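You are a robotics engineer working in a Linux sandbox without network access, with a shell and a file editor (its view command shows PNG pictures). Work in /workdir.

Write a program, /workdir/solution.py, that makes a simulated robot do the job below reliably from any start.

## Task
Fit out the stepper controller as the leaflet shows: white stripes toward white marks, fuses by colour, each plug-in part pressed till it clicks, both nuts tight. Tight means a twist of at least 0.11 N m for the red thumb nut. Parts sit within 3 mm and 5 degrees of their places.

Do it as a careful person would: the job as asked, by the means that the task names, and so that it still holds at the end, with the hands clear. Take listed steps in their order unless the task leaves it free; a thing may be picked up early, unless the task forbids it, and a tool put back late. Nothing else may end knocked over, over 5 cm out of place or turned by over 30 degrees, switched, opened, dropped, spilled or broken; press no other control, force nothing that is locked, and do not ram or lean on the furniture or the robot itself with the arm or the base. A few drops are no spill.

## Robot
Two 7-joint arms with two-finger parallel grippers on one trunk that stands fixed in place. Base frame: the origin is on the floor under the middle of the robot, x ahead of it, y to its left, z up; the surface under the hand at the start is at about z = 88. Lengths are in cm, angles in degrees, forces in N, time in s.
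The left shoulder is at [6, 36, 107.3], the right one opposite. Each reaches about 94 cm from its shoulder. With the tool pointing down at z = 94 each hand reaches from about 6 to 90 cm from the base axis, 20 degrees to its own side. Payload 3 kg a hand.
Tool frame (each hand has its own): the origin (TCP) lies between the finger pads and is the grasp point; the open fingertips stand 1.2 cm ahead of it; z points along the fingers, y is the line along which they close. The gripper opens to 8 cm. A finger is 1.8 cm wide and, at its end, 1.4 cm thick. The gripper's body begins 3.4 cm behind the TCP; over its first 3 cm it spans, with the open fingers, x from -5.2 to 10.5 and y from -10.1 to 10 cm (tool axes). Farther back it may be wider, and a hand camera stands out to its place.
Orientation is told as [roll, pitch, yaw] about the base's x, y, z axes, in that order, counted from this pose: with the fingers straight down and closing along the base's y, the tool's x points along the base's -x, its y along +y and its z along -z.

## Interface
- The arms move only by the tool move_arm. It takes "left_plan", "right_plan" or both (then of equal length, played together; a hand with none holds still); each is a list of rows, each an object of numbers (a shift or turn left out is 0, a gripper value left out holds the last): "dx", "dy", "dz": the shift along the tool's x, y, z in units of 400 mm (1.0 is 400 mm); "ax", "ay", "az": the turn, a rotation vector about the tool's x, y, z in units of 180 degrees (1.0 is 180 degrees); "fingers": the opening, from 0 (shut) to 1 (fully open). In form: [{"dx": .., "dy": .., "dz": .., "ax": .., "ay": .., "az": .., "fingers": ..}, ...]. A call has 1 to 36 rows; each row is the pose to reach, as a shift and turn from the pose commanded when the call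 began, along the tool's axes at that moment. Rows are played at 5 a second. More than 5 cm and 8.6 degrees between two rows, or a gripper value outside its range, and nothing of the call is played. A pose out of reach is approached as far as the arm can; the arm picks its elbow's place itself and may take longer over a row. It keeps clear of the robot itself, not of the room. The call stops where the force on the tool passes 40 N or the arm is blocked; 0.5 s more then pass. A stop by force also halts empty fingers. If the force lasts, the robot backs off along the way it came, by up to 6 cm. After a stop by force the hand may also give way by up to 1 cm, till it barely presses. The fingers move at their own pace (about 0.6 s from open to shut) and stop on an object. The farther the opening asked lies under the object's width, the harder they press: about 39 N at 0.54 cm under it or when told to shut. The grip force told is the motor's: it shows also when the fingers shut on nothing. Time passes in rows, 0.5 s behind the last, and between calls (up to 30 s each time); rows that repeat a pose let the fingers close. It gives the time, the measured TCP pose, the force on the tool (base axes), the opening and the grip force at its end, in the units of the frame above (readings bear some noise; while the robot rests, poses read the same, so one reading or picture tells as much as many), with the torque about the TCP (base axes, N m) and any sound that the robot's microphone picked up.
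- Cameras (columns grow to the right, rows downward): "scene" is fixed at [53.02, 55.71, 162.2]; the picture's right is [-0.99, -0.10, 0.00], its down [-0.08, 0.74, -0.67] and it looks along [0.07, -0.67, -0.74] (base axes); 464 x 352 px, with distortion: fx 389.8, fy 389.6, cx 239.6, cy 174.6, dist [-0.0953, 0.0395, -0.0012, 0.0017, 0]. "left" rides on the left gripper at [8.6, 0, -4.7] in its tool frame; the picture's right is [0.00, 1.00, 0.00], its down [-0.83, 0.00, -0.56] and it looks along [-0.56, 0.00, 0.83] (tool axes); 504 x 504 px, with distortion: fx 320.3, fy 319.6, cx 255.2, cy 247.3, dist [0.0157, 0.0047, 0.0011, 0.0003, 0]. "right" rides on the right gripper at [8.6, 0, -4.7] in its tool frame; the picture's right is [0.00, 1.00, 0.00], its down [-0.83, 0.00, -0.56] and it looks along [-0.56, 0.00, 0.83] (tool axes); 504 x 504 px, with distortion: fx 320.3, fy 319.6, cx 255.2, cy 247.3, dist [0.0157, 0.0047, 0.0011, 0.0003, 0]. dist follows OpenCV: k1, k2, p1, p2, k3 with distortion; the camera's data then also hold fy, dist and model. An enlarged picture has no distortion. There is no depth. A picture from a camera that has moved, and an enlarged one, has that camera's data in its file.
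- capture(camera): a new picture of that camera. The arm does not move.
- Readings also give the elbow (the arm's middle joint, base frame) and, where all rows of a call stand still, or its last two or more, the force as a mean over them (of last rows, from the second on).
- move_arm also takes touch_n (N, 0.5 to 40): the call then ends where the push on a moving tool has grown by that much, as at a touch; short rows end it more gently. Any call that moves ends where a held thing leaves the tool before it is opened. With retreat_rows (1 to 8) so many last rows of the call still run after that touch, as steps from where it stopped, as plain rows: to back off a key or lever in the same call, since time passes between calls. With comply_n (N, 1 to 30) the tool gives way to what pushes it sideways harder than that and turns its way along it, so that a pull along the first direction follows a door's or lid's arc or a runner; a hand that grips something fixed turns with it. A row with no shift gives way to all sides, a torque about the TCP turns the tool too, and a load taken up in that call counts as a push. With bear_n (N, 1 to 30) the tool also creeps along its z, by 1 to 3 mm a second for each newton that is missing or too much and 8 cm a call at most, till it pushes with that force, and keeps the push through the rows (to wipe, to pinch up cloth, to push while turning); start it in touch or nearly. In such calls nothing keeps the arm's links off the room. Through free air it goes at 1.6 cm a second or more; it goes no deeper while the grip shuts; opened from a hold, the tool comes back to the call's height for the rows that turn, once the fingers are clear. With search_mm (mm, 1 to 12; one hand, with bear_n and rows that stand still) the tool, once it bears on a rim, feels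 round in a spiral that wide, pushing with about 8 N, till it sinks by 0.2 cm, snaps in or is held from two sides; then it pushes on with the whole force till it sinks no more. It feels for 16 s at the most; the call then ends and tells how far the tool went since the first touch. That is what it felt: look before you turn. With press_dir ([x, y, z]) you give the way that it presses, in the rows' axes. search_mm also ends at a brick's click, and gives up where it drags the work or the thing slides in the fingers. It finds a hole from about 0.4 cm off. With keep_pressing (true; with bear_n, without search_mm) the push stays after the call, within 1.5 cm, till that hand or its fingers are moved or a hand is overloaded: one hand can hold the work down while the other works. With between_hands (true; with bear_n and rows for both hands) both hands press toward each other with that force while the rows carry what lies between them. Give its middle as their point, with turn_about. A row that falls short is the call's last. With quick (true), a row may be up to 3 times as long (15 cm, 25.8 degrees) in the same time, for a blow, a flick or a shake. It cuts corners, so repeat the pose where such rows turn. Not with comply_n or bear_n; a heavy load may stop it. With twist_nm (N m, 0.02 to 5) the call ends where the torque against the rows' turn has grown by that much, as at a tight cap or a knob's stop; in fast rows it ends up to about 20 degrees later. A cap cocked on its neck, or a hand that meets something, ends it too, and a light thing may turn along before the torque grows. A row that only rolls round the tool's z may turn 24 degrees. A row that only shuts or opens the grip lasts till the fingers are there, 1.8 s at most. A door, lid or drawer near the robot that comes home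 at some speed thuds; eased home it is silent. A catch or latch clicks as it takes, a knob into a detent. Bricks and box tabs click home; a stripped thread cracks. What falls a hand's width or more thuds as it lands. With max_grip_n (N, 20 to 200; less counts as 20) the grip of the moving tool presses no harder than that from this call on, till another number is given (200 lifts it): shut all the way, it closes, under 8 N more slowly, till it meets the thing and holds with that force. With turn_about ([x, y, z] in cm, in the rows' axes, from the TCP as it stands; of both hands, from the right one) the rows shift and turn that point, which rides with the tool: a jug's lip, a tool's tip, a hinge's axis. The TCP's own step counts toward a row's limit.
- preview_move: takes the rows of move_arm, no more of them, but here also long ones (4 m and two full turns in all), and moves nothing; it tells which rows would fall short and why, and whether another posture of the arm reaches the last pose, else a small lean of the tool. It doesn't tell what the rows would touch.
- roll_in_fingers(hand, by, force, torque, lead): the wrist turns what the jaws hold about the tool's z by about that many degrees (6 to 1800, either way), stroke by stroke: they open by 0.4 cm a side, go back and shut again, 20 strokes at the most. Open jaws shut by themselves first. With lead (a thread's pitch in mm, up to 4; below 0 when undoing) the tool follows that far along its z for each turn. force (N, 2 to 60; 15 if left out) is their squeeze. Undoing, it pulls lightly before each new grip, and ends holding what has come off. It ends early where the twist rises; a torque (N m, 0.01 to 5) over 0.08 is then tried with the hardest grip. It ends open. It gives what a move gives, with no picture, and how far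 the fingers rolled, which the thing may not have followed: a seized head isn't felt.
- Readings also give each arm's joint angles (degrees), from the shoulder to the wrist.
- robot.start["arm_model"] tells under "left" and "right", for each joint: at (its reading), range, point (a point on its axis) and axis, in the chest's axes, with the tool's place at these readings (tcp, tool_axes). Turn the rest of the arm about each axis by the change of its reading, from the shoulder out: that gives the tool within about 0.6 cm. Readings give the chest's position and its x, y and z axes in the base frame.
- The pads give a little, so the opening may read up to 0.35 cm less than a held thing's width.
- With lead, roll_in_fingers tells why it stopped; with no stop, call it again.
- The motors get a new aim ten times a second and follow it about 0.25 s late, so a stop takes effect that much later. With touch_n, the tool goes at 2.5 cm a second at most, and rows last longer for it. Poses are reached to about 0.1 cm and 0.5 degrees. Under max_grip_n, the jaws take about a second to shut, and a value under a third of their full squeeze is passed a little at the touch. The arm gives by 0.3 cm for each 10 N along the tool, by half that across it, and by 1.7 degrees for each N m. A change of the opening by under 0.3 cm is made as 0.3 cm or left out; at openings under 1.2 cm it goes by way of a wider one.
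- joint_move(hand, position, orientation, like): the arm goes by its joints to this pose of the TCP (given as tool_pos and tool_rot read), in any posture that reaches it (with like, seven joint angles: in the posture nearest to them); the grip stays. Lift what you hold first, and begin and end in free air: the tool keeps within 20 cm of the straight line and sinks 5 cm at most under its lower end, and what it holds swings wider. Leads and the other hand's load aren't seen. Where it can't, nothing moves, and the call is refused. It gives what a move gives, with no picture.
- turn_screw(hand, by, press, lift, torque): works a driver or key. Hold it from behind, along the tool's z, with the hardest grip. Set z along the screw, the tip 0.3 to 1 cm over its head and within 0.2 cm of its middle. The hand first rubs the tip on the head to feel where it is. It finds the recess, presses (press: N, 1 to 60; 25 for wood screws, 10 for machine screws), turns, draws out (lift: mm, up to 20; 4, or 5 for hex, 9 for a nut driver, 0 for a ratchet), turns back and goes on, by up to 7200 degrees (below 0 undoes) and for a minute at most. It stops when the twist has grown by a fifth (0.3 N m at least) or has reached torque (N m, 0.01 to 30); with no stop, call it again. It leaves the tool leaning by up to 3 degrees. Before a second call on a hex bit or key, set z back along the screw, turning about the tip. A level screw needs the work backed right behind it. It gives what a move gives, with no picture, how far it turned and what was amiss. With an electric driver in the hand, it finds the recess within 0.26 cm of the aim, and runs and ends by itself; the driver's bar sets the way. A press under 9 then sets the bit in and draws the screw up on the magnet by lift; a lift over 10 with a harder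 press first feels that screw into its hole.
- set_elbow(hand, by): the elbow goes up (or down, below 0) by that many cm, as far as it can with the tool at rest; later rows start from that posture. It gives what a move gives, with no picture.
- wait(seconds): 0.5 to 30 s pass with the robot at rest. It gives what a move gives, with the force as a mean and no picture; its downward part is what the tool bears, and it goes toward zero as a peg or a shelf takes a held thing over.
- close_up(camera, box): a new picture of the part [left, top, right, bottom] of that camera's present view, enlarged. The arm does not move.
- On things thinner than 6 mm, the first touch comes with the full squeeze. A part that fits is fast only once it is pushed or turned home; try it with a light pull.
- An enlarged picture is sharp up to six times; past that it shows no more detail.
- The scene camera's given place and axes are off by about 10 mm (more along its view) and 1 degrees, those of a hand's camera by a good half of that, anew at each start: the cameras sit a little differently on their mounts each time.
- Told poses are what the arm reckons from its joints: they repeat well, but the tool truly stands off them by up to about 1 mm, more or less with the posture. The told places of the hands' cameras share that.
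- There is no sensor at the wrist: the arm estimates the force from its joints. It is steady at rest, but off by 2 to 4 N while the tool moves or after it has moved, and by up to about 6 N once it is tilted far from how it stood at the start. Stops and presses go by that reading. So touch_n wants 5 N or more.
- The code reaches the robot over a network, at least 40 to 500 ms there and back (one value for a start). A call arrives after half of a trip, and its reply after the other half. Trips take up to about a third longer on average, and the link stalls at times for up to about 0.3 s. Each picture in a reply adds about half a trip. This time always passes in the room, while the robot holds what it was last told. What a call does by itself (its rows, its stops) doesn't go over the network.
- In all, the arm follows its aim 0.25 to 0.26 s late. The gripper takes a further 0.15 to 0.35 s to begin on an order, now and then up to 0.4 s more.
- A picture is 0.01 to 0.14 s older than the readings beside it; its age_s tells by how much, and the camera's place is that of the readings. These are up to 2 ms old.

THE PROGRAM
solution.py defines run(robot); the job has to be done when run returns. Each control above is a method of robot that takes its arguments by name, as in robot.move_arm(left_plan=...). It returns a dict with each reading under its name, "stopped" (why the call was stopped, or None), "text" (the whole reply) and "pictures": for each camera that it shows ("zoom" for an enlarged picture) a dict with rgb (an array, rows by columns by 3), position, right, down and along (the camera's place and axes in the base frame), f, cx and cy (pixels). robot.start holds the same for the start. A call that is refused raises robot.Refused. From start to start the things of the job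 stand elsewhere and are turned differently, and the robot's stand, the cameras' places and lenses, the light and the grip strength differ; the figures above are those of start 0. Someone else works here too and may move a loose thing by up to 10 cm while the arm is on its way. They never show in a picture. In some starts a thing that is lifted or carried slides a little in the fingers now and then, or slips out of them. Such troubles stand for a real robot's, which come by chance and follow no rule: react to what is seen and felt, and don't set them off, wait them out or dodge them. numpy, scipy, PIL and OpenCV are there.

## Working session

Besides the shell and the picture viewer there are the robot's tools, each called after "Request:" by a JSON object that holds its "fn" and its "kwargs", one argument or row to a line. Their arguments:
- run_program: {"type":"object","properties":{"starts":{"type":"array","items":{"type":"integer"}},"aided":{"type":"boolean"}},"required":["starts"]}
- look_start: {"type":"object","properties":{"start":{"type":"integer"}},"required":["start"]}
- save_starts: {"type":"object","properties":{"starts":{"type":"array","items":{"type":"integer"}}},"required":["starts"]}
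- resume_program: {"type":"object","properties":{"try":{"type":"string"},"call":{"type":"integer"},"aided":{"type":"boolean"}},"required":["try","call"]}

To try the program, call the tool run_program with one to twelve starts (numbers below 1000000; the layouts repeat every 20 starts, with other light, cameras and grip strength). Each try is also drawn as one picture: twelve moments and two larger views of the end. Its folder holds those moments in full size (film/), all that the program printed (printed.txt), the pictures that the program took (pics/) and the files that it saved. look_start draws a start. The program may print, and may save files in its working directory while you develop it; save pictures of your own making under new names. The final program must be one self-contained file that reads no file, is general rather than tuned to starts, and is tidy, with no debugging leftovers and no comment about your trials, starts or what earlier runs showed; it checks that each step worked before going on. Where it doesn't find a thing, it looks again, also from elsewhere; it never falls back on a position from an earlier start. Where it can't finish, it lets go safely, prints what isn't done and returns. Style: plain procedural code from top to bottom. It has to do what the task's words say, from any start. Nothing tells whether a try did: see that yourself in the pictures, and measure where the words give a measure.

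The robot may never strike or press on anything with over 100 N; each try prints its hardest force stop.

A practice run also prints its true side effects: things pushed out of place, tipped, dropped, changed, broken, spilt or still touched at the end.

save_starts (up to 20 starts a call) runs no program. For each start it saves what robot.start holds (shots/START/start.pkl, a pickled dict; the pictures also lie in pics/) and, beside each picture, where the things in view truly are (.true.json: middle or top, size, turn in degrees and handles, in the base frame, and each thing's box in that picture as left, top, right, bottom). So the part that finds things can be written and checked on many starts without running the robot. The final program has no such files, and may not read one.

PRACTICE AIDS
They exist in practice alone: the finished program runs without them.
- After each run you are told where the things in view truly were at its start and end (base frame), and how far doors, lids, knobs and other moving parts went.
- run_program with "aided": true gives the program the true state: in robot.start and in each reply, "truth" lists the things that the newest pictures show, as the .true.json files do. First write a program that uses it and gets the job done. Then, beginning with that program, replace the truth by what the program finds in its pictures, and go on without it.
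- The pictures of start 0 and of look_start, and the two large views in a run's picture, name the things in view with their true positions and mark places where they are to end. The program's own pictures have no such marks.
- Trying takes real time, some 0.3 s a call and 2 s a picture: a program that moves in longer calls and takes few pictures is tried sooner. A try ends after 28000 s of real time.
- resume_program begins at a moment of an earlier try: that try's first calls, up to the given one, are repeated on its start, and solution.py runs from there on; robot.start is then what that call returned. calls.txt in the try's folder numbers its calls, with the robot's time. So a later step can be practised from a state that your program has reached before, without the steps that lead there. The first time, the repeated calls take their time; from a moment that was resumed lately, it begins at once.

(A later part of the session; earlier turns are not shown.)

```bash
cd /workdir && cat src/f_planning* src/g_handling* src/z_job*
```

```text
# ---------------------------------------------------------------- choosing a hand and a hold

# tool: the tool's pose in the part's frame. grade: what the hold is good for. spare: how much wider the jaws open.
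Hold = namedtuple("Hold", "cost tool width grade spare", defaults=[1.2])
Grasp = namedtuple("Grasp", "cost hand hold start")
Plan = namedtuple("Plan", "hand hold start end seats")
SHIFTING, TURNING, SEATING = range(3)


@lru_cache(None)
def hand_points(width):
    """Points on the hand's skin, with the jaws this far apart, in the tool's frame."""
    body = [Solid(0, 0, 4.8, 20.4, -9, -3.4), Solid(-3.85, 0, 2.9, 3.6, -9, -4.2), Solid(6.5, 0, 8.2, 4.6, -8, -3.4)]
    return skin(body + [Solid(0, side * (width + thick) / 2, 1.9, thick, top, tip) for side in (-1, 1)
                        for thick, top, tip in ((1.5, -0.6, TIP), (2.0, -1.4, -0.6), (2.55, -3.4, -1.4))])


def top_holds(kind, turn):
    """The ways to hold a standing part by its top, with the jaws at this turn from its y."""
    part = PARTS[kind]
    x, y, z = part.hold
    found = []
    for lean in (0,) if kind == "nut" else (0, -5, 5, -10, 10):
        for shift in (0, -0.35, 0.35) if part.period else (0,):
            tips = flat(x, y, z + 0.9 * np.sin(np.radians(abs(lean))), turn) @ DOWN @ nudge([shift, 0, 0, 0, lean, 0])
            found.append(Hold(abs(lean) / 8 + 2 * abs(shift), tips @ flat(z=-TIP), part.widths[turn // 90 % 2],
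                              SEATING if turn % 180 == 0 or kind == "bridge" else TURNING))
    return found


def side_holds(kind, turn, pose):
    """The ways to hold from above a part that has fallen over, with the jaws at this turn from its y."""
    jaws = (pose @ flat(yaw=turn))[:3, 1]
    if abs(jaws[2]) > 0.2:
        return []
    points = carry(pose, skin(SHAPES[kind]))
    down = jaws[2] * jaws - [0, 0, 1]
    frame = np.eye(4)
    frame[:3, :3] = np.stack([np.cross(jaws, down / norm(down)), jaws, down / norm(down)], 1)
    found = []
    for lean in (0, -9, -17, 15):
        for shift in (0, -0.4, 0.4, 0.8):
            tool = frame @ nudge([shift, 0, 0, 0, lean, 0])
            tool[:3, 3] += carry(pose, [0, 0, PARTS[kind].hold[2] + 0.75])
            tips = points[:, 2].min() + 0.14 + 0.95 * abs(tool[2, 0]) + 2.8 * abs(jaws[2])
            tool = tool @ flat(z=(tips - tool[2, 3]) / tool[2, 2] - TIP)
            found.append(Hold(1 + abs(lean) / 15 + abs(shift), inv(pose) @ tool, np.ptp(points @ jaws), TURNING))
    return found


def rough_holds(kind, pose):
    """The ways to hold a part from above at any heading; it may turn as the jaws close."""
    points, centre = carry(pose, skin(SHAPES[kind])), carry(pose, centre_of(kind))
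    lowest = points[:, 2].min() + 0.15
    found = []
    for tips in np.arange(lowest, max(centre[2] + 0.35, points[:, 2].max() - 0.55), 0.25):
        for heading in range(0, 360, 15):
            for shift in (0, -0.5, 0.5, -0.9, 0.9):
                tool = flat(*centre[:2], tips + TIP, heading) @ DOWN @ flat(shift)
                local = carry(inv(tool), points)
                across = local[(abs(local[:, 0]) < 1.2) & (local[:, 2] < TIP + 0.3), 1]
                if len(across) and np.ptp(across) < 5:
                    tool = inv(pose) @ tool @ flat(y=(across.max() + across.min()) / 2)
                    cost = 3 + np.ptp(across) + 2 * abs(shift) + 3 * max(0, tips - centre[2] + 0.3)
                    found += [Hold(cost + 1.2 - spare, tool, np.ptp(across), SHIFTING, spare) for spare in (1.2, 0.5)]
    return found


def strain(hand, hold, pose):
    """What it costs this hand to hold a part that is at this pose in the tray's frame; infinite if it cannot."""
    tool = raised(tray_of(hand) @ pose @ hold.tool, 4.5 if pose[2, 3] < 0 else 5.3 - pose[2, 3])
    if not reachable(hand, tool):
        return np.inf
    if lean_of(tool) > STEEP:
        return lean_of(tool) / 30 + abs(abs(tool[1, 3] - SHOULDERS[hand][1]) - 30) / 10
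    return lean_of(tool) / 60 + max(0, stretch(hand, tool) - 68.5) / 2 + stretch(hand, tool) / 50


def has_room(hold, pose, seats=False):
    """Whether the hand is clear of everything when it holds a part at this pose, and when it opens there."""
    points = carry(pose @ hold.tool, hand_points(round(hold.width + (0 if seats else hold.spare + 0.15), 1)))
    holders = [(stand, HOLDER) for kind, stand in state["stands"] if "fuse" in kind]
    return gap(points, obstacles() + holders) > (-0.05 if seats else 0.1)


def grasps(kind, start, grade):
    """The ways to take a part from this pose with a hold of at least this grade, the better holds first."""
    options = [(hold, start) for hold in rough_holds(kind, start)] if grade == SHIFTING else []
    for pose in likes(kind, start):
        for turn in range(0, 360, 90 if PARTS[kind].period else 180):
            options += [(hold, pose) for hold in (top_holds(kind, turn) if tilt_of(pose) < 20 else side_holds(kind, turn, pose))]
    for hold, pose in sorted(options, key=lambda option: option[0].cost):
        found = [Grasp(hold.cost + strain(hand, hold, pose), hand, hold, pose) for hand in SIDE if hold.grade >= grade]
        if any(grasp.cost < np.inf for grasp in found) and has_room(hold, pose):
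            yield from (grasp for grasp in found if grasp.cost < np.inf)


def carries(options, ends, seats=False):
    """The ways to bring a part from one of these grasps to one of these poses, cheapest first."""
    found = []
    for cost, hand, hold, start in options:
        for end in ends:
            swing = abs(wrapped(yaw_of(end @ hold.tool) - yaw_of(start @ hold.tool))) / 400
            found.append((cost + strain(hand, hold, end) + swing, Plan(hand, hold, start, end, seats)))
    for cost, plan in sorted(found, key=lambda item: item[0]):
        if cost < np.inf and has_room(plan.hold, plan.end, seats):
            yield plan


def free_places(kind, poses, room):
    """Those of the poses in which a part has this much room around it."""
    taken = [(state["drift"], controller())] + loose_things(state["loose"] + state["stands"])
    return [pose for pose in poses if gap(carry(raised(pose, 0.15), skin(SHAPES[kind])), taken) > room]


def stands_for(kind):
    """The empty holders or supports that take a part of this kind."""
    return [pose for name, pose in state["stands"]
            if PARTS[name].stand == PARTS[kind].stand and not is_known(pose[:2, 3], 1.0)]


def on_tray(kind, rest, start):
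    """Poses on bare tray for a part that rests this way, the nearest to the start first."""
    if PARTS[kind].stand and tilt_of(rest) < 20:
        return stands_for(kind)
    places = [flat(side * x, y, TRAY_Z) for side in (-1, 1) for x in (15, 18.5, 22, 25.5) for y in (-2.5, 1.5, 5.5, 9.5)]
    poses = [place @ flat(yaw=turn) @ rest for place in sorted(places, key=lambda place: apart(place, start))
             for turn in range(0, 360 if PARTS[kind].period or 20 < tilt_of(rest) < 160 else 1, 90)]
    return free_places(kind, poses, 1.2)


def on_ledge(kind, rest):
    """Poses on the bare strips at the board's front, where a level hand can put a part down and a hand take it again."""
    poses = [state["drift"] @ flat(x, y, 0, turn) @ rest
             for y in (-2.3, -5.25, -5.45) for x in (-4.4, -1.4) for turn in range(0, 360, 90)]
    return [pose for pose in free_places(kind, poses, 0.1) if any(grasps(kind, pose, TURNING))]


def next_poses(kind, rest, seat):
    """Where a part that rests this way goes next: to its seat if it stands, else a quarter turn nearer to standing."""
    if tilt_of(rest) < 20:
        return [pose for pose in likes(kind, seat) if tilt_of(pose) < 20 and abs(wrapped(yaw_of(pose), 180)) < 10]
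    if tilt_of(rest) > 140:
        return [pose for side in rests(kind) if 80 < tilt_of(side) < 120 for pose in on_ledge(kind, side)]
    if PARTS[kind].stand:
        return [pose for stand in stands_for(kind) for pose in likes(kind, stand)]
    return on_ledge(kind, flat())


def choose(kind, start, seat):
    """A carry that brings a part on, or else takes it to a place on the tray from where there is one."""
    slope, rest = min(((norm(rest[2, :3] - pose[2, :3]), rest) for rest in rests(kind) for pose in likes(kind, start)),
                      key=lambda item: item[0])
    ends, grade = next_poses(kind, rest, seat), SEATING if tilt_of(rest) < 20 else TURNING
    if slope < 0.14:
        for plan in carries(grasps(kind, start, grade), ends, grade == SEATING):
            return plan
    options = list(islice(grasps(kind, start, SHIFTING), 300))
    if slope > 0.3:
        rest = flat(*-carry(start, centre_of(kind))[:2], -carry(start, skin(SHAPES[kind]))[:, 2].min()) @ start
    for place in on_tray(kind, rest, start):
        plan = next(carries(options, likes(kind, place)), None)
        if plan and (slope > 0.3 or any(carries(grasps(kind, place, grade), ends, grade == SEATING))):
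            return plan
    raise Failed(f"no hand can bring the {kind} to its place")


# ---------------------------------------------------------------- taking and carrying

def holding(hand):
    return state[hand]["held"] is not None and opening(hand) > 0.2


def second_look(hand, kind, pose):
    """The pose of a standing part as seen from close by, if it is still where it was."""
    middle = carry(tray_of(hand) @ pose, np.add(centre_of(kind), [PARTS[kind].hold[0] / 2, 0, 0]))
    score, seen = match(look(hand, middle, span_of(kind)), hand, kind, place_of(kind, pose))
    seen = nearest_like(kind, seen, pose)
    if score < 0.2 or apart(seen, pose) > 0.6 or turn_between(seen, pose) > 16:
        raise Failed(f"the {kind} is not where it was seen")
    return seen


def take(kind, plan):
    """Grips a part."""
    hand, hold, pose = plan.hand, plan.hold, plan.start
    park(other(hand))
    travel(hand, raised(tray_of(hand) @ pose @ hold.tool, 4.5), hold.width + hold.spare)
    if tilt_of(pose) < 8 and abs(pose[2, 3] - place_of(kind, pose)[2] - PARTS[kind].stand) < 0.2:
        pose = second_look(hand, kind, pose)
    tool = tray_of(hand) @ pose @ hold.tool
    if move(hand, [raised(tool, 2.5)]):
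        move(hand, [tool], touch_n=8)
    if height_over(hand, tool) > 0.35:
        raise Failed(f"the fingers met something on their way down to the {kind}")
    least = hold.width - 0.32 if hold.grade == SEATING else min(hold.width / 2.5, 0.3)
    if not least < grip(hand, 0) < hold.width + 0.3:
        let_go(hand, hold.width + hold.spare - opening(hand))
        raise Failed(f"the {kind} was not between the fingers as it should be")
    state[hand]["held"] = inv(hold.tool)


def lift_over(points, things):
    """How far the points have to be raised to pass over the things that they are near."""
    lift = TRAY_Z + 3.4 - points[:, 2].min()
    for pose, solids in things:
        local = carry(inv(pose), points)
        for solid in solids:
            lift = max(lift, solid.top + 0.7 - local[beside(local, solid) < 1.0, 2].min(initial=99))
    return lift


def arch(hand, kind, stops):
    """Poses that lead the held part by these stops, no higher than the things on its way make needful."""
    points = np.vstack([hand_points(opening(hand)), carry(state[hand]["held"], skin(SHAPES[kind]))])
    things = [(state["drift"], controller())] + [item for item in loose_things(state["loose"]) if tilt_of(item[0]) < 20]
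    tray, route = tray_of(hand), [aim(hand)]
    for stop in stops:
        route += between(hand, route[-1], stop, 1.6)
    route = [drawn_in(hand, raised(step, tray[2, 3] + 4 - step[2, 3])) for step in route]
    heights = maximum_filter([step[2, 3] + lift_over(carry(inv(tray) @ step, points), things) for step in route], 3)
    heights[[0, -1]] = np.maximum(heights[[0, -1]], [aim(hand)[2, 3], stops[-1][2, 3]])
    count = np.arange(len(route))
    heights = (heights - 1.8 * abs(count - count[:, None])).max(1)
    return [raised(step, height - step[2, 3]) for step, height in zip(route, heights)]


def bring(hand, kind, pose):
    """Carries the held part to a pose by the lowest way: straight, or along a lane that passes the studs."""
    goal, tray = pose @ inv(state[hand]["held"]), tray_of(hand)
    if max(lean_of(aim(hand)), lean_of(goal)) > STEEP:
        return travel(hand, goal, pace=2.5)
    local = inv(tray) @ goal
    ends = np.clip([(inv(tray) @ aim(hand))[0, 3], local[0, 3]], -12.5, 12.5)
    ways = [[]] + [[tray @ flat(x - local[0, 3], y - local[1, 3]) @ local for x in ends] for y in LANES]
    route = min((arch(hand, kind, [*way, goal]) for way in ways),
                key=lambda route: sum((step[2, 3] - tray[2, 3] - TRAY_Z) ** 4 for step in route))
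    if not move(hand, [*route, goal], pace=2.5):
        raise Failed(f"the {hand} hand did not get the {kind} to where it was sent")


def see_held(view, hand, kind):
    """Finds how the part sits between the fingers now: as it was taken, or slid."""
    view, solids, tool = screened(view), SHAPES[kind], view["tool"]
    expected = tool @ state[hand]["held"]
    level = flat(*tool[:3, 3], yaw_of(tool))
    firm = climb([view], solids, expected, np.array([0, 0.07, 0, 0, 0, 0]), level)
    firm = fit(view, solids, firm, [0.025, 0.1, 0.015, 0.1, 0.1, 0.4], level, expected)
    slid = climb([view], solids, firm, np.array([0.12, 0.02, 0.25, 0.3, 4, 0.3]), level)
    slid = fit(view, solids, slid, [0.1, 0.1, 0.3, 0.2, 4, 0.4], level, expected)
    has_slid = merit(view, solids, slid) > 1.2 * merit(view, solids, firm) + 0.05
    state[hand]["held"] = inv(tool) @ (slid if has_slid else firm)


def see_board(view, hand, kind, seat):
    """Finds the board's pose near a seat: it is not fixed to the tray."""
    board, parts = board_of(hand), fitted_solids()
    solids = BOARD + [solid for solid in parts if solid.colour in ("green", "white", "orange", *FUSES)]
    held = (view["tool"] @ state[hand]["held"], SHAPES[kind])
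    view = screened(view, held, (board, parts))
    pose = slide([view], solids, [board], 0.8, 0.08)[0][1]
    pose = climb([view], solids, pose, np.array([0.05, 0.05, 0.03, 0.1, 0.1, 0.8]), board @ seat)
    view = screened(view, held, (pose, parts))
    pose = fit(view, solids, pose, [0.3, 0.3, 0.05, 0.1, 0.1, 1], board @ seat, board)
    if merit(view, solids, pose) < 0.1:
        return board
    state["drift"] = flat(*(inv(tray_of(hand)) @ pose)[:2, 3], 0, yaw_of(pose) - yaw_of(tray_of(hand)))
    return pose


def line_up(hand, kind, seat):
    """Brings the held part over its seat, looks at both, and gives the tool's pose for the seated part."""
    height = 5.2 if kind in ON_STUDS else 3.0
    bring(hand, kind, raised(board_of(hand) @ seat, height - seat[2, 3]))
    view = look(hand, carry(board_of(hand) @ seat, [0, 0, height - 1.2 - seat[2, 3]]), 9 if kind == "bridge" else 5.5)
    see_held(view, hand, kind)
    return see_board(view, hand, kind, seat) @ seat @ inv(state[hand]["held"])


def bear(hand, force, shifts, slant=0.0, **options):
    """Pushes down with this force for a row at each shift (x, y).

    A slant toward the shoulder makes up for the way the arm gives.
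    """
    toward = SHOULDERS[hand][:2] - aim(hand)[:2, 3]
    way = np.r_[slant * toward / norm(toward), -1]
    move(hand, [flat(*shift) @ aim(hand) for shift in shifts], bear_n=force,
         press_dir=(aim(hand)[:3, :3].T @ way / norm(way)).tolist(), **options)
    if not holding(hand):
        raise Failed("the part left the fingers")


def height_over(hand, goal):
    return measured(hand)[2, 3] - goal[2, 3]


def back_off(hand):
    """Lifts the tool in one long row, since after a push its commanded pose lies below the true one."""
    move(hand, [raised(aim(hand), 3.5)])
    state[hand]["aim"] = measured(hand)


def let_go(hand, extra=0.6):
    state[hand]["held"] = None
    grip(hand, opening(hand) + extra)
    back_off(hand)


def settle(hand, goal, least):
    """Lowers the held part till it rests, and feels for its hole if it rests this high or more over the goal."""
    move(hand, [raised(goal, least / 2)], touch_n=7)
    bear(hand, 5, STILL * int(np.clip(6 + 6 * height_over(hand, goal), 8, 36)))
    if height_over(hand, goal) > least:
        bear(hand, 10, STILL * 3, search_mm=3)
    return height_over(hand, goal) < least


def set_down(hand, kind, place):
    """Puts the held part down at a pose in the tray's frame."""
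    pose = tray_of(hand) @ place
    bring(hand, kind, raised(pose, 1.5))
    see_held(look(hand, carry(raised(pose, 1.5), centre_of(kind)), span_of(kind)), hand, kind)
    goal = pose @ inv(state[hand]["held"])
    move(hand, [raised(goal, 1.2)])
    settle(hand, goal, 0.35)
    let_go(hand, 0.8)
    inspect(kind, place_of(kind, place))


# ---------------------------------------------------------------- fitting

def lower(hand, goal, height):
    """Brings the held part straight down to this height over its seat, or till it touches."""
    if not move(hand, [raised(goal, min(height + 1.0, height_over(hand, goal)))], pace=2.5):
        raise Failed("the part did not get to its place")
    move(hand, [raised(goal, height)], touch_n=7)


def press_home(hand, kind, goal):
    """Leads a plug into its socket and presses it. Tells whether it clicked."""
    lower(hand, goal, PARTS[kind].entry + 0.2)
    for force, slant in ((6, 0), (18, 0.13), (30, 0.13)):
        bear(hand, force, STILL * 7, slant)
        if heard("snap") or height_over(hand, goal) > PARTS[kind].entry + 0.5:
            return heard("snap")
    if height_over(hand, goal) > 0.3:
        bear(hand, 30, STILL * 3, search_mm=2.5)
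        if not heard("snap"):
            bear(hand, 30, STILL * 7, 0.13)
    if not heard("snap") and height_over(hand, goal) < 0.6:
        move(hand, [raised(aim(hand), -0.9)], pace=0.1)
    return heard("snap")


def thread_on(hand, kind, goal):
    """Lowers a part over the studs. Tells whether it came to rest on its seat, or a nut on its thread."""
    lower(hand, goal, PARTS[kind].entry + 0.3)
    if not settle(hand, goal, NUT_TRAVEL + 0.35 if kind == "nut" else 0.3):
        return False
    if kind == "bridge":
        bear(hand, 6, [(0.1 * np.cos(angle), 0.1 * np.sin(angle)) for angle in np.arange(0, 13, 0.6)] + STILL * 3)
    return True


def tighten(hand, goal):
    """Turns the nut that rests on a stud down its thread. Tells whether it came tight at the thread's end."""
    nut = goal @ state[hand]["held"]
    level = flat(*nut[:3, 3], yaw_of(goal)) @ flat(z=PARTS["nut"].hold[2] + TIP) @ DOWN
    rise, rolled = height_over(hand, goal), 0
    let_go(hand, 0.8)
    move(hand, [raised(level, rise + 1.5), raised(level, rise)], pace=1.0)
    for _ in range(7):
        reply = call("roll_in_fingers", hand=hand, by=1800, force=15, torque=NUT_TWIST, lead=10 * NUT_PITCH)
        state[hand]["aim"] = measured(hand)
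        rolled += reply["fingers rolled"]
        if "twist" in reply["text"] and rolled / 360 * NUT_PITCH > NUT_TRAVEL:
            return True
    return False


def install(hand, kind, seat):
    """Puts the held part in its seat, with a new look before each try, and lets go of it there."""
    for _ in range(4):
        goal = line_up(hand, kind, seat)
        if (thread_on if kind in ON_STUDS else press_home)(hand, kind, goal):
            tight = kind != "nut" or tighten(hand, goal)
            let_go(hand)
            return tight
        back_off(hand)
    raise Failed(f"the {kind} did not go home")


def pick(kind, seat, last):
    """Takes a part of this kind off the list of the loose ones and gives its pose, after a search if need be."""
    if missing(kind):
        search(kind, last)
    choices = [k for k, (name, _) in enumerate(state["loose"]) if name == kind]
    nearest = min(choices, key=lambda k: apart(state["loose"][k][1], seat) - 10 * state["loose"][k][1][2, 3])
    return state["loose"].pop(nearest)[1]


def fit_part(kind, seat):
    """Fetches one part and fits it. A part that is lost on the way is looked for, and stood up if need be."""
    last, troubles, state["empty"] = seat[:2, 3], [], []
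    for _ in range(14):
        plan = choose(kind, pick(kind, seat, last), state["drift"] @ seat)
        try:
            take(kind, plan)
            if plan.seats:
                return install(plan.hand, kind, inv(state["drift"]) @ plan.end)
            last = plan.end[:2, 3]
            set_down(plan.hand, kind, plan.end)
        except Failed as trouble:
            print("Trying again:", trouble)
            troubles.append(str(trouble))
            if holding(plan.hand):
                set_down(plan.hand, kind, plan.start)
            state[plan.hand]["held"] = None
            last = (inv(tray_of(plan.hand)) @ aim(plan.hand))[:2, 3]
            if troubles.count(str(trouble)) > 3:
                break
    raise Failed(f"the {kind} could not be fitted")


# ---------------------------------------------------------------- the job

def begin(robot):
    state.clear()
    state.update(robot=robot, reply=robot.start, drift=np.eye(4), done=0, loose=[], stands=[], empty=[])
    for hand in SIDE:
        state[hand] = {"aim": reading(hand), "offset": np.eye(4), "lens": told_mount(hand), "mount": np.eye(4),
                       "gains": np.ones(3), "held": None}


def prepare():
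    state["right"]["tray"] = find_board()
    calibrate("right")
    state["left"]["tray"] = tray_of("right")
    calibrate("left")
    survey()
    state["stands"] = [(kind, pose) for kind, pose in state["loose"] if PARTS[kind].stand and tilt_of(pose) < 20]


def work():
    for kind, seat in STEPS[state["done"]:]:
        if not fit_part(kind, flat(*seat)):
            raise Failed("the nut did not come tight")
        state["done"] += 1


def run(robot):
    begin(robot)
    try:
        prepare()
        work()
    except Failed as trouble:
        print("Stopped:", trouble)
        print("Not done:", ", ".join(kind for kind, _ in STEPS[state["done"]:]))
    for hand in SIDE:
        if holding(hand):
            move(hand, [raised(aim(hand), -15)], touch_n=7)
            let_go(hand)
        park(hand)
```

```bash
cd /workdir && cat tmp/hooks.py tmp/x_drop.py tmp/blk.py
```

```text
import pickle as _pk, time as _tm, os as _os
np.set_printoptions(precision=2,suppress=True,linewidth=200)
import builtins as _b
def print(*a,**k):
    with open('log.txt','a') as f: _b.print(*a,**k,file=f)
_T0=_tm.time(); _N=[0]; _C=[0]
def _wrap(name,post=None,pre=None):
    f=globals()[name]
    def g(*a,**k):
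        if pre: pre(*a,**k)
        r=f(*a,**k)
        if post: post(r,*a,**k)
        return r
    globals()[name]=g
def _st(): return {k:x for k,x in state.items() if k not in('robot','reply')}
_CAP=5000
class _Over(BaseException): pass
_run=run
def run(robot):
    try: _run(robot)
    except _Over: print('Not done: TIME CAP')
def _look_post(v,hand,*a,**k):
    if _tm.time()-_T0>_CAP: raise _Over()
    _N[0]+=1; _C[0]+=1; v['id']=_N[0]
    cv2.imwrite(f'v{_N[0]:03d}.png',v['rgb'][:,:,::-1].clip(0,255).astype(np.uint8))
    _pk.dump(dict(view={k:v[k] for k in('told','camera','f','centre','size','tool')},hand=hand,width=opening(hand),state=_st()),open(f'v{_N[0]:03d}.pkl','wb'))
    print(f'[v{_N[0]:03d}]',end=' ')
_wrap('look',_look_post)
_G=[]
def _lu(r,*a): _G[:]=[r]
_wrap('line_up',_lu)
def _call_post(r,control,**k):
    _C[0]+=1
    h=k.get('hand') or ('left' if 'left_plan' in k else 'right')
    extra=[l[:150] for l in r['text'].split('\n') if not l.startswith(('left','right','chest','clock','stops so far','stopped in'))]
    if control!='move_arm' or (_os.path.exists('/workdir/tmp/VERBOSE') and _C[0]<75 and _G) or extra or r['stopped'] or state.get('verbose') or 'bear_n' in k:
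        p=carry(inv(tray_of(h)),measured(h)[:3,3]) if 'tray' in state[h] else r[h+'_tool_pos']
        print('   ',f'c{_C[0]}',control[:4],h[0],' '.join(f'{a}={b}' for a,b in k.items() if 'plan' not in a and a not in('hand','press_dir')),p,(f'h={height_over(h,_G[0]):.2f}' if _G else ''),'F',r[h+'_contact_force'],'Tz',r[h+'_ft_torque'][2],'w',r[h+'_gripper_width'],'|',str(r['stopped'] or '').split(';')[0][:130],*extra)
_wrap('call',_call_post)
def _u(p): u=unfold(p); return f'({u[0]:.2f},{u[1]:.2f},{u[2]:.2f}|{u[3]:.1f},{u[4]:.1f},{u[5]:.1f})'+(f't{tilt_of(p):.0f}' if tilt_of(p)>15 else '')
_wrap('match',lambda r,v,h,kind,seed:print(f'm {kind} {r[0]:.2f}',_u(r[1])) if r[0]>.15 else None)
_wrap('calibrate',lambda r,h:print('  CAL',h,_u(state[h]['mount']),_u(tray_of(h)),f't={_tm.time()-_T0:.0f}'))
_wrap('choose',lambda r,kind,*a:print('  plan',r.hand,'hold',_u(r.hold.tool@DOWN),'g',r.hold.grade,f'w{r.hold.width:.2f}','from',_u(r.start),f'L{lean_of(r.start@r.hold.tool):.0f}','to',_u(r.end),f'L{lean_of(r.end@r.hold.tool):.0f}'))
_H={}
def _held_post(r,v,h,kind):
    t=v['tool']; lv=flat(*t[:3,3],yaw_of(t)); e=t@_H['h']; p=t@state[h]['held']; d=unfold(inv(lv)@p@inv(e)@lv)
    print('held',f'{merit(screened(v),SHAPES[kind],p):.2f}',_u(nudge(d)),'SLID' if abs(d[2])>.06 or abs(d[4])>1 else '',end=' ')
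_wrap('see_held',_held_post,lambda v,h,kind:_H.update(h=state[h]['held']))
def _board_post(r,v,h,kind,seat):
    m=merit(screened(v,(v['tool']@state[h]['held'],SHAPES[kind]),(r,fitted_solids())),BOARD,r)
    print(f'board {m:.2f}',_u(inv(tray_of(h))@r),'j3',state['reply'][h+'_joint angles'][2])
_wrap('see_board',_board_post)
def _mf_post(r,vs,h,kind,place):
    c=carry(r[1],centre_of(kind))
    print(f'INSPECT {kind} {r[0]:.2f} at',place,'c',c,_u(r[1]),f't={_tm.time()-_T0:.0f}')
_wrap('match_freely',_mf_post)
def _fp(kind,seat):
    print(f'== {kind} {seat[:2,3]} call {_C[0]} t={_tm.time()-_T0:.0f}'); _pk.dump(_st(),open(f'c{_C[0]}.pkl','wb'))
_wrap('fit_part',None,_fp)

_mv=move
def move(hand,*a,**k):
    r=_mv(hand,*a,**k)
    if not r and not state['reply']['stopped'] and 'bear_n' not in k:
        print('SHORT',hand,unfold(inv(a[0][-1])@measured(hand)),state['reply'][hand+'_joint angles'])
    if 'left the tool' in str(state['reply']['stopped']):
        print('SLIP'); look(hand,carry(aim(hand)@MOUNT,[0,0,20]),30); robot_=state['robot']; robot_.capture(camera='scene'); _C[0]+=1
    return r

if _os.path.exists('/workdir/tmp/NOROLL'):
    def tighten(hand,goal): return True

import traceback as _tb
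_R=[None]; _DROP=[None]
_bring=bring
def bring(hand,kind,pose):
    if _DROP[0] is None: return _bring(hand,kind,pose)
    share,_DROP[0]=_DROP[0],None
    global move
    real=move
    def fake(h,way,**k):
        poses=[aim(h)]
        for w in way: poses+=between(h,poses[-1],w,2.5)
        n=max(2,int(share*len(poses)))
        real(h,poses[1:n],pace=2.6)
        real(h,poses[n:n+1] or poses[-1:],opening(h)+0.9,pace=2.6)
        real(h,[aim(h)],0)
        p=carry(inv(tray_of(h)),aim(h)[:3,3])
        print('DROP',kind,f'{share:.2f}',p,[l for l in state['reply']['text'].split('\n') if 'heard' in l])
        return False
    move=fake
    try: _bring(hand,kind,pose)
    finally: move=real
def work():
    _R[0]=np.random.default_rng(int(np.asarray(state['robot'].start['pictures']['scene']['rgb']).sum())+_SEED)
    chosen=_R[0].choice(20,_NDROP,replace=False)
    for n,(kind,seat) in enumerate(STEPS):
        if n<state['done']: continue
        _DROP[0]=_R[0].uniform(0.15,0.95) if n in chosen else None
        try:
            if not fit_part(kind,flat(*seat)): print('Not done: nut loose')
        except Failed as e:
            print('Not done:',e)
            for h in SIDE:
                if holding(h): move(h,[raised(aim(h),-15)],touch_n=7); let_go(h)
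        except Exception: print(_tb.format_exc())
        state['done']+=1
_SEED,_NDROP=1,4
import sys,re,glob
# print the log blocks that have a DROP / SLIP / trouble
lim=int(sys.argv[1])
for d in sorted(sum([glob.glob('/workdir/runs/'+a+'*') for a in sys.argv[2:]],[])):
    t=open(d+'/log.txt').read(); print('####',d.split('/')[-1])
    for blk in t.split('== ')[1:]:
        if not re.search('DROP|SLIP|Trying|Not done|Traceback',blk): continue
        out=[]
        for l in blk.split('\n'):
            l=re.sub(r'(\[v\d+\] )+(\[v\d+\])',r'..\2',l)
            if l.startswith('    c'):
                m=re.match(r'\s+(c\d+) (\w+) (\w)(.*?) \[(.*?)\].*?F \[(.*?)\].*w ([\d.]+) \|(.*)',l)
                if not m[8].strip() or 'snap' in m[8] and 'stopped' not in m[8]: 
                    out.append(('!' if 'snap' in m[8] else '.')); continue
                out.append(f' <{m[1]}{m[4]} [{" ".join(m[5].split())}] {m[8].strip()[:70]}>'); continue
            if re.match(r"(\.\.)?(\[v\d+\] )?m \D+ 0\.[12]",l.strip()) or 'to where it was sent' in l: continue
            l=re.sub(r'hold \([^)]*\)(t\d+)? ','',l); l=re.sub(r'board ([\d.]+) \([^)]*\) j3.*',r'b\1',l); l=re.sub(r' at \[.*\] c \[[^]]*\]','',l); l=l.replace('terminal block','term').replace('Trying again: the','T:')
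            l=re.sub(r'(\d\.\d)\d(?=[,|])',r'\1',l); l=re.sub(r'\|([-\d]+)\.\d,([-\d]+)\.\d,([-\d]+)\.\d\)',r'|\1,\2,\3)',l)
            out.append('\n  '+l.strip())
        s=''.join(out); print('==',s[:lim].strip()+(' ...' if len(s)>lim else ''))
```

```bash
cd /workdir && python3 tmp/blk.py 1200 025_start68 025_start69 025_start71 025_start72
```

```text
#### 025_start68
== term [5.1 4.4] call 45 t=989
  plan left g 2 w1.15 from (-13.4,-0.0,-3.7|-0,0,-0) L0 to (5.1,4.4,0.1|0,0,0) L0
  [v026] m term 0.81 (-13.3,-0.1,-3.7|0,0,0)
  DROP term 0.24 [-13.12   2.15   1.85] []
  [v027] m term 0.63 (-12.7,1.9,-3.7|0,-0,0)
  ..[v030] INSPECT term 0.79 (-12.7,1.8,-3.7|-1,-0,-0) t=1170
  plan left g 2 w1.15 from (-12.7,1.8,-3.7|-1,-0,-0) L10 to (5.1,4.4,0.1|0,0,0) L10
  [v031] m term 0.83 (-12.7,1.9,-3.7|-0,-0,0)
  [v032] held 0.45 (-0.0,-0.0,-0.0|-0,0,0)  b0.73.!
  SHORT left [ 0.27 -0.11  1.08  0.3   0.5   0.  ] [23.7, 32.6, 9.6, 86.0, 3.2, 56.0, -56.7]
== knob [ 8.1 -3.9] call 114 t=1439
  plan right g 2 w1.80 from (27.1,-4.6,-3.7|0,-0,0) L0 to (8.0,-3.9,0.7|0,0,0) L0
  [v039] m knob 0.80 (27.2,-4.6,-3.7|-0,-0,0)
  DROP knob 0.30 [22.8  -4.51  1.45] []
  ..[v046] m knob 0.31 (3.7,13.5,-5.2|-95,47,90)t92
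  ..[v048] m knob 0.37 (-3.8,13.6,-5.2|-2,94,-1)t95
  ..[v051] INSPECT knob 0.00 (-3.1,12.6,-3.4|25,38,-72)t42 t=1648
  ..[v054] INSPECT knob 0.00 (3.2,11.9,-3.5|-47,42,64)t60 t=1706
  ..[v057] INSPECT knob 0.00 (4.0,12.4,-3.1|-120,120,42)t152 t=1764
  ..[v068] m knob 0.42 (17.8,18.7,-5.2|-11,98,9)t99
  [v069] m knob 0.30 (28.7,9.3,-5.2|-2,90,-1)t91
  ..[v073] INSPECT knob 0.32 (19.3,18.2,-3.6|87,121,-59)t133 t=1968
  plan right g 1 w1.80 from (19.3,18.2,-3.6|110,89,-48)t133 L0 to (18.6,10.0,-1.8|110,89,-48)t133 L0 <c181 touch_n=8 [19.16 17.28 -2.02] stopped in row 1 (right hand): the force on the tool changed by as muc>
  T: fingers met something on their way down to the knob
  ..[v098] INSPECT knob 0.04 (29.9,8.3,-2.6|-158,-3,12)t157 t=2387
  ..[v101] INSPECT knob 0.09 (30.5,8.6,-3.4|83,-40,-104)t77 t=2441
  ..[v104] INSPECT knob 0.08 (30.4,2.6,-4.1|136,-6,-111)t102 t=2501
  ..[v116] INSPECT knob 0.00 (-2.9,12.7,-3.8|38,18,-133) ...
== module [-8.   3.9] call 285 t=3056
  plan left g 2 w1.96 from (-27.2,5.4,-3.7|0,-0,-0) L0 to (-8.0,3.9,0.1|0,0,-0) L0
  [v139] m module 0.87 (-27.2,5.4,-3.7|-0,-0,0)
  DROP module 0.29 [-22.78   5.31   2.29] []
  [v140] m module 0.59 (-25.4,5.3,-3.7|0,0,7)
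  m module 0.36 (-25.3,5.2,-2.2|-177,-12,2)t178
  ..[v143] INSPECT module 0.83 (-25.5,5.3,-3.6|0,0,7) t=3400
  plan left g 2 w1.96 from (-25.5,5.3,-3.6|0,0,7) L1 to (-8.0,3.9,0.1|0,0,-0) L0
  [v144] m module 0.87 (-25.5,5.3,-3.7|-0,0,7)
  [v145] held 0.36 (-0.0,-0.0,-0.0|-0,0,0)  b0.42.!
  SHORT left [ 0.04 -0.12  0.86  0.5   0.2   0.  ] [21.2, 22.4, 3.1, 99.5, -1.6, 58.3, -61.4]
== driver [-5.1  0.3] call 355 t=3760
  plan left g 2 w1.40 from (-27.2,-4.6,-3.7|0,0,-89) L0 to (-5.0,0.3,0.1|0,0,0) L0
  [v152] m driver 0.69 (-27.2,-4.6,-3.7|-0,-0,-90)
  DROP driver 0.59 [-12.5  -3.9   3. ] []
  [v153] m driver 0.49 (-12.2,-4.2,-3.7|0,-0,0)
  ..[v156] INSPECT driver 0.75 (-12.2,-4.2,-3.6|1,-0,-0) t=4217
  plan left g 2 w1.40 from (-12.2,-4.2,-3.6|1,-0,-0) L1 to (-5.0,0.3,0.1|0,0,0) L0
  [v157] m driver 0.80 (-12.2,-4.2,-3.7|0,-0,0)
  [v158] held 0.82 (0.0,-0.0,-0.0|-0,-0,0)  b0.54..!
  SHORT left [ 0.15 -0.16  1.66  1.    0.2   0.  ] [21.0, 20.0, 7.5, 104.6, -3.2, 55.8, -56.0]
== nut [-8.   0.3] call 497 t=4971
  plan right g 2 w1.60 from (22.5,-0.0,-3.7|-0,0,0) L0 to (-8.0,0.4,3.3|0,0,0) L0
  [v175] m nut 0.94 (22.6,-0.0,-3.7|0,0,0)
  Not done: TIME CAP
#### 025_start69
== driver [-5.1  0.3] call 170 t=1597
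  plan left g 2 w1.40 from (-27.2,-4.6,-3.7|-0,-0,-89) L0 to (-5.1,0.2,0.1|0,0,0) L0
  [v044] m driver 0.48 (-27.2,-4.5,-3.7|-0,-0,-90)
  DROP driver 0.51 [-14.93  -4.     1.95] []
  [v045] m driver 0.50 (-14.1,-5.0,-3.7|0,-0,0)
  ..[v048] INSPECT driver 0.72 (-14.1,-5.0,-3.7|1,0,1) t=1946
  plan left g 2 w1.40 from (-14.1,-5.0,-3.7|1,0,1) L1 to (-5.1,0.2,0.1|0,0,0) L0
  [v049] m driver 0.79 (-14.1,-5.1,-3.7|0,0,0)
  [v050] held 0.78 (0.0,-0.0,0.0|-0,-0,0)  b0.56.!
  SHORT left [ 0.01 -0.14  0.91  0.4   0.3   0.  ] [7.1, 23.8, 13.9, 98.5, -7.1, 58.8, -66.5]
== blue fuse [-4.4 -3.9] call 214 t=2120
  plan left g 2 w0.50 from (22.6,-4.5,-3.6|0,0,1) L0 to (-4.4,-3.9,0.1|0,0,0) L0
  [v053] m blue fuse 0.88 (22.5,-4.8,-3.6|0,0,-0)
  DROP blue fuse 0.35 [15.01 -4.15  1.75] []
  [v054] m blue fuse 0.46 (15.5,-3.7,-3.6|0,0,-0)
  m blue fuse 0.42 (7.9,-4.9,0.2|68,63,71)t86
  ..[v057] INSPECT blue fuse 0.75 (15.5,-3.6,-3.8|1,-0,-0) t=2328
  plan right g 2 w0.50 from (15.5,-3.6,-3.8|1,-0,-0) L2 to (-4.4,-3.9,0.1|0,0,0) L0
  [v058] m blue fuse 0.85 (15.6,-3.7,-3.6|-0,-0,0)
  [v059] held 0.37 (0.0,-0.0,0.0|-0,0,-0)  b0.59... <c244 bear_n=30 search_mm=2.5 [-4.31 -3.96 2.3] stopped in row 3 (right hand): it sank and bears again, or is held fro>
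== pillar [-8.   0.3] call 301 t=2752
  plan left g 2 w1.40 from (-22.6,5.0,-3.7|0,0,-0) L0 to (-8.1,0.3,0.0|0,0,-0) L0
  [v068] m pillar 0.83 (-22.5,5.0,-3.7|0,0,-0)
  DROP pillar 0.93 [-8.1   0.36  8.2 ] []
  [v072] m pillar 0.31 (9.7,-3.7,0.6|69,73,-68)t93
  [v073] m pillar 0.42 (0.1,8.1,-3.0|2,89,2)t89
  ..[v076] INSPECT pillar 0.13 (1.2,9.4,0.4|-169,21,50)t147 t=2987
  ..[v079] INSPECT pillar 0.26 (10.2,-6.1,-0.7|-81,39,37)t89 t=3052
  ..[v082] INSPECT pillar 0.00 (-0.8,8.3,-2.9|-142,-5,59)t128 t=3115
  [v083] m pillar 0.37 (-10.9,-3.2,-3.0|72,67,-64)t92
  [v085] m pillar 0.48 (-27.7,-3.4,-3.0|72,71,-68)t93
  m pillar 0.32 (-17.1,-5.7,-3.0|127,-2,-126)t90
  m pillar 0.31 (-26.2,13.7,-5.4|-129,1,123)t93
  ..[v089] INSPECT pillar 0.00 (-25.8,-5.6,-4.0|105,-8,-131)t77 t=3280
  ..[v092] INSPECT pillar 0.29 (-10.6,-6.2,-0.3|-70,73,72)t93 t=3353
  ..[v095] INSPECT pillar 0.00 (-20.5,-5.6,-4.0|-27,73,-35)t77 t=3445
  [v096] m pillar 0.41 (14.7,-5.7,-3.1|130,-5,-121)t94
  m pillar 0.39 (19.4,-5.7,-3.0|128,-1,-124)t92
  m pillar 0.39 (14.7,-5.7,-3.0|124,-4,-126)t89
  m pillar 0.31 (10.7,6.0,-3.0|-91,53,97)t89
  m pillar 0.32 (12.0,13.7,-5.4|-127,0,124)t91
  [v098] m pillar 0.47 (27.7,- ...
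#### 025_start71
== knob [ 8.1 -3.9] call 101 t=1259
  plan right g 2 w1.80 from (27.1,-4.7,-3.7|0,0,-0) L0 to (8.1,-3.8,0.7|0,0,-0) L0
  [v034] m knob 0.81 (27.2,-4.7,-3.7|0,0,-0)
  DROP knob 0.30 [22.79 -4.58  1.45] []
  [v035] m knob 0.79 (26.6,-3.4,-2.2|3,179,2)t178
  ..[v038] INSPECT knob 0.86 (26.6,-3.4,-2.1|-111,141,0)t180 t=1361
  plan left g 1 w1.80 from (26.6,-3.4,-2.1|-111,141,0)t180 L0 to (-4.4,-6.0,0.9|-69,69,69)t90 L90
  [v039] held 0.39 (-0.1,0.0,-0.0|0,0,-0)      c128 move l bear_n=5 [-4.45 -5.84  1.25] h=-1.04 F [-2.1, 0.6, 3.8] Tz 0.17 w 1.7 |
  ..[v042] INSPECT knob 0.52 (-4.5,-5.8,0.8|-58,80,83)t88 t=1503
  plan left g 0 w2.13 from (-4.5,-5.8,0.8|-58,80,83)t88 L0 to (-14.2,1.5,-2.8|110,-29,-110)t90 L12
  [v043] held 0.55 (0.0,0.1,-0.0|0,-0,0)      c146 move l bear_n=5 [-15.04   1.74  -1.72] h=-4.01 F [-1.2, 0.0, 4.8] Tz 0.15 w 1.66 |
  ..[v046] INSPECT knob 0.72 (-14.0,1.3,-2.9|-125,-4,126)t90 t=1676
  plan left g 0 w1.90 from (-14.0,1.3,-2.9|-125,-4,126)t90 L0 to (-14.2,1.5,-2.8|-127,0,127)t90 L4 <c157 touch_n=8 [-15.04 1.45 -0.58] stopped in row 1 (left hand): the force on the tool changed by as much>
  T: fingers met something on their way down to the knob
  [v047] m knob 0.5 ...
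== driver [5.1 0.3] call 204 t=2421
  plan left g 2 w1.40 from (-13.4,-4.7,-3.7|0,-0,0) L0 to (5.0,0.3,0.1|0,0,-0) L0
  [v061] T: driver is not where it was seen
  [v062] m driver 0.46 (-13.8,-1.7,-3.7|0,0,2)
  ..[v065] INSPECT driver 0.74 (-13.8,-1.7,-3.7|1,0,1) t=2767
  plan left g 2 w1.40 from (-13.8,-1.7,-3.7|1,0,1) L1 to (5.0,0.3,0.1|0,0,-0) L0
  [v066] m driver 0.77 (-13.8,-1.7,-3.7|0,-0,1) <c218 touch_n=8 [-13.79 -1.47 -0.8] stopped in row 2 (left hand): the force on the tool changed by as much>
  T: fingers met something on their way down to the driver
  [v067] m driver 0.48 (-13.8,-1.7,-3.7|0,0,1)
  ..[v070] INSPECT driver 0.71 (-13.8,-1.7,-3.7|1,-0,1) t=3161
  plan left g 2 w1.40 from (-13.8,-1.7,-3.7|1,-0,1) L2 to (5.0,0.3,0.1|0,0,-0) L0
  [v071] m driver 0.77 (-13.8,-1.7,-3.7|0,0,0) <c230 touch_n=8 [-13.88 -1.45 -0.79] stopped in row 2 (left hand): the force on the tool changed by as much>
  T: fingers met something on their way down to the driver
  [v072] m driver 0.50 (-13.8,-1.7,-3.7|0,0,1)
  ..[v075] INSPECT driver 0.77 (-13.8,-1.7,-3.7|0,-0,1) t=3621
  plan left g 2 w1.40 from (-13.8,-1.7,-3.7|0,-0,1) L1 to (5.0,0.3,0.1|0,0,-0) L0
  [v076] m driver 0.76 (-13.8,-1.7 ...
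== red fuse [-7.4 -3.9] call 295 t=4392
  plan right g 2 w0.50 from (18.0,-4.7,-3.6|0,-0,-0) L0 to (-7.3,-3.9,0.1|0,0,0) L0
  [v088] m red fuse 0.89 (17.9,-4.7,-3.6|0,0,0)
  DROP red fuse 0.87 [-5.87 -4.03  3.5 ] []
  [v089] m red fuse 0.38 (-7.2,-4.6,0.0|0,0,1)
  ..[v092] INSPECT red fuse 0.00 (-7.4,-3.8,-1.1|4,1,1) t=4568
  ..[v100]     c325 move r  [19.27  0.11 13.72] h=11.34 F [0.4, -0.4, 0.0] Tz 0.05 w 8.0 |  heard: thud, thud
  ..[v109] m red fuse 0.39 (15.2,0.7,-3.5|91,2,-4)t92
  [v110] m red fuse 0.35 (11.3,0.3,0.9|130,-0,-121)t94
  ..[v116] INSPECT red fuse 0.00 (13.9,-0.1,-3.5|-1,-0,90) t=5046
  Not done: TIME CAP
#### 025_start72
== module [-8.   3.9] call 113 t=1286
  plan left g 2 w1.96 from (-27.2,5.4,-3.7|0,0,0) L0 to (-7.9,3.8,0.1|0,0,0) L0
  [v036] m module 0.85 (-27.2,5.4,-3.7|0,0,0)
  DROP module 0.40 [-21.31   5.2    2.29] []
  [v037] m module 0.53 (-17.8,3.9,-3.7|0,-0,16)
  ..[v040] INSPECT module 0.83 (-17.8,3.9,-3.7|-0,-0,16) t=1553
  plan left g 2 w1.96 from (-17.8,3.9,-3.7|-0,-0,16) L1 to (-7.9,3.8,0.1|0,0,0) L0
  [v041] m module 0.81 (-17.8,3.9,-3.7|-0,0,16)
  [v042] held 0.33 (-0.0,0.0,-0.0|0,0,-0)  b0.33..!
  SHORT left [ 0.19 -0.19  1.91  0.5   0.5   0.  ] [16.8, 34.1, 18.2, 84.7, -11.1, 62.9, -52.7]
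== red fuse [-7.4 -3.9] call 202 t=1985
  plan right g 2 w0.50 from (18.0,-4.6,-3.6|0,-0,-1) L0 to (-7.3,-4.2,0.1|0,0,1) L0
  [v051] m red fuse 0.76 (18.0,-4.6,-3.6|-0,-0,0)
  DROP red fuse 0.40 [ 9.05 -4.54  5.12] []
  ..[v057] m red fuse 0.39 (16.6,-2.4,-3.5|57,-82,-82)t89
  ..[v063] INSPECT red fuse 0.81 (14.3,-1.6,-3.4|78,55,54)t91 t=2313
  plan right g 0 w2.12 from (14.3,-1.6,-3.4|78,55,54)t91 L0 to (13.8,5.5,-3.5|69,69,69)t90 L1
  [v064] held 0.28 (0.0,-0.1,0.1|-0,9,0) SLID     c238 move r bear_n=5 [15.02  5.29 -2.34] h=-4.69 F [-0.3, -1.6, 5.1] Tz 0.07 w 1.76 |
  ..[v067] INSPECT red fuse 0.81 (13.6,4.8,-3.5|60,82,82)t91 t=2478
  plan right g 1 w1.81 from (13.6,4.8,-3.5|60,82,82)t91 L9 to (18.0,-4.6,-3.6|-0,-0,179) L82
  [v068] held 0.74 (0.0,0.0,-0.0|0,-0,-0)      c255 move r bear_n=5 [18.04 -5.87 -1.12] h=-3.47 F [-2.4, -0.2, 5.3] Tz 0.05 w 1.76 |
  ..[v071] INSPECT red fuse 0.84 (18.0,-4.6,-3.6|0,-2,-1) t=2640
  plan right g 2 w0.50 from (18.0,-4.6,-3.6|0,-2,-1) L2 to (-7.3,-4.2,0.1|0,0,1) L0
  [v072] m red fuse 0.84 (18.0,-4.6,-3.6|-0,-0,-1)
  [v073] held 0.62 (-0.0,0.0,-0.0|0,0,0)  b0.78... <c277 bear_n=30 search_mm=2.5 [-7.69 -4.14 2.25] stopped in row 3 (right hand): ...
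== relay [ 1.8 -3.9] call 306 t=2913
  plan right g 2 w1.95 from (13.4,-0.0,-3.7|0,0,0) L0 to (1.5,-4.1,0.1|0,0,-0) L0
  [v078] m relay 0.87 (13.3,-0.0,-3.7|-0,0,0)
  DROP relay 0.57 [ 9.37 -3.9   5.32] []
  [v079] m relay 0.62 (9.8,0.3,-3.0|12,90,-10)t91
  ..[v082] INSPECT relay 0.84 (9.7,0.3,-3.0|11,89,-11)t90 t=3075
  Not done: no hand can bring the relay to its place
== bridge [0.  0.3] call 363 t=3352
  plan right g 2 w3.00 from (0.0,11.0,-2.9|-0,0,0) L0 to (-0.2,0.1,3.0|0,0,-0) L0
  [v089] m bridge 0.67 (0.0,11.0,-2.9|-0,0,-0)
  DROP bridge 0.67 [3.23 3.75 6.95] []
  ..[v091] Not done: TIME CAP
```

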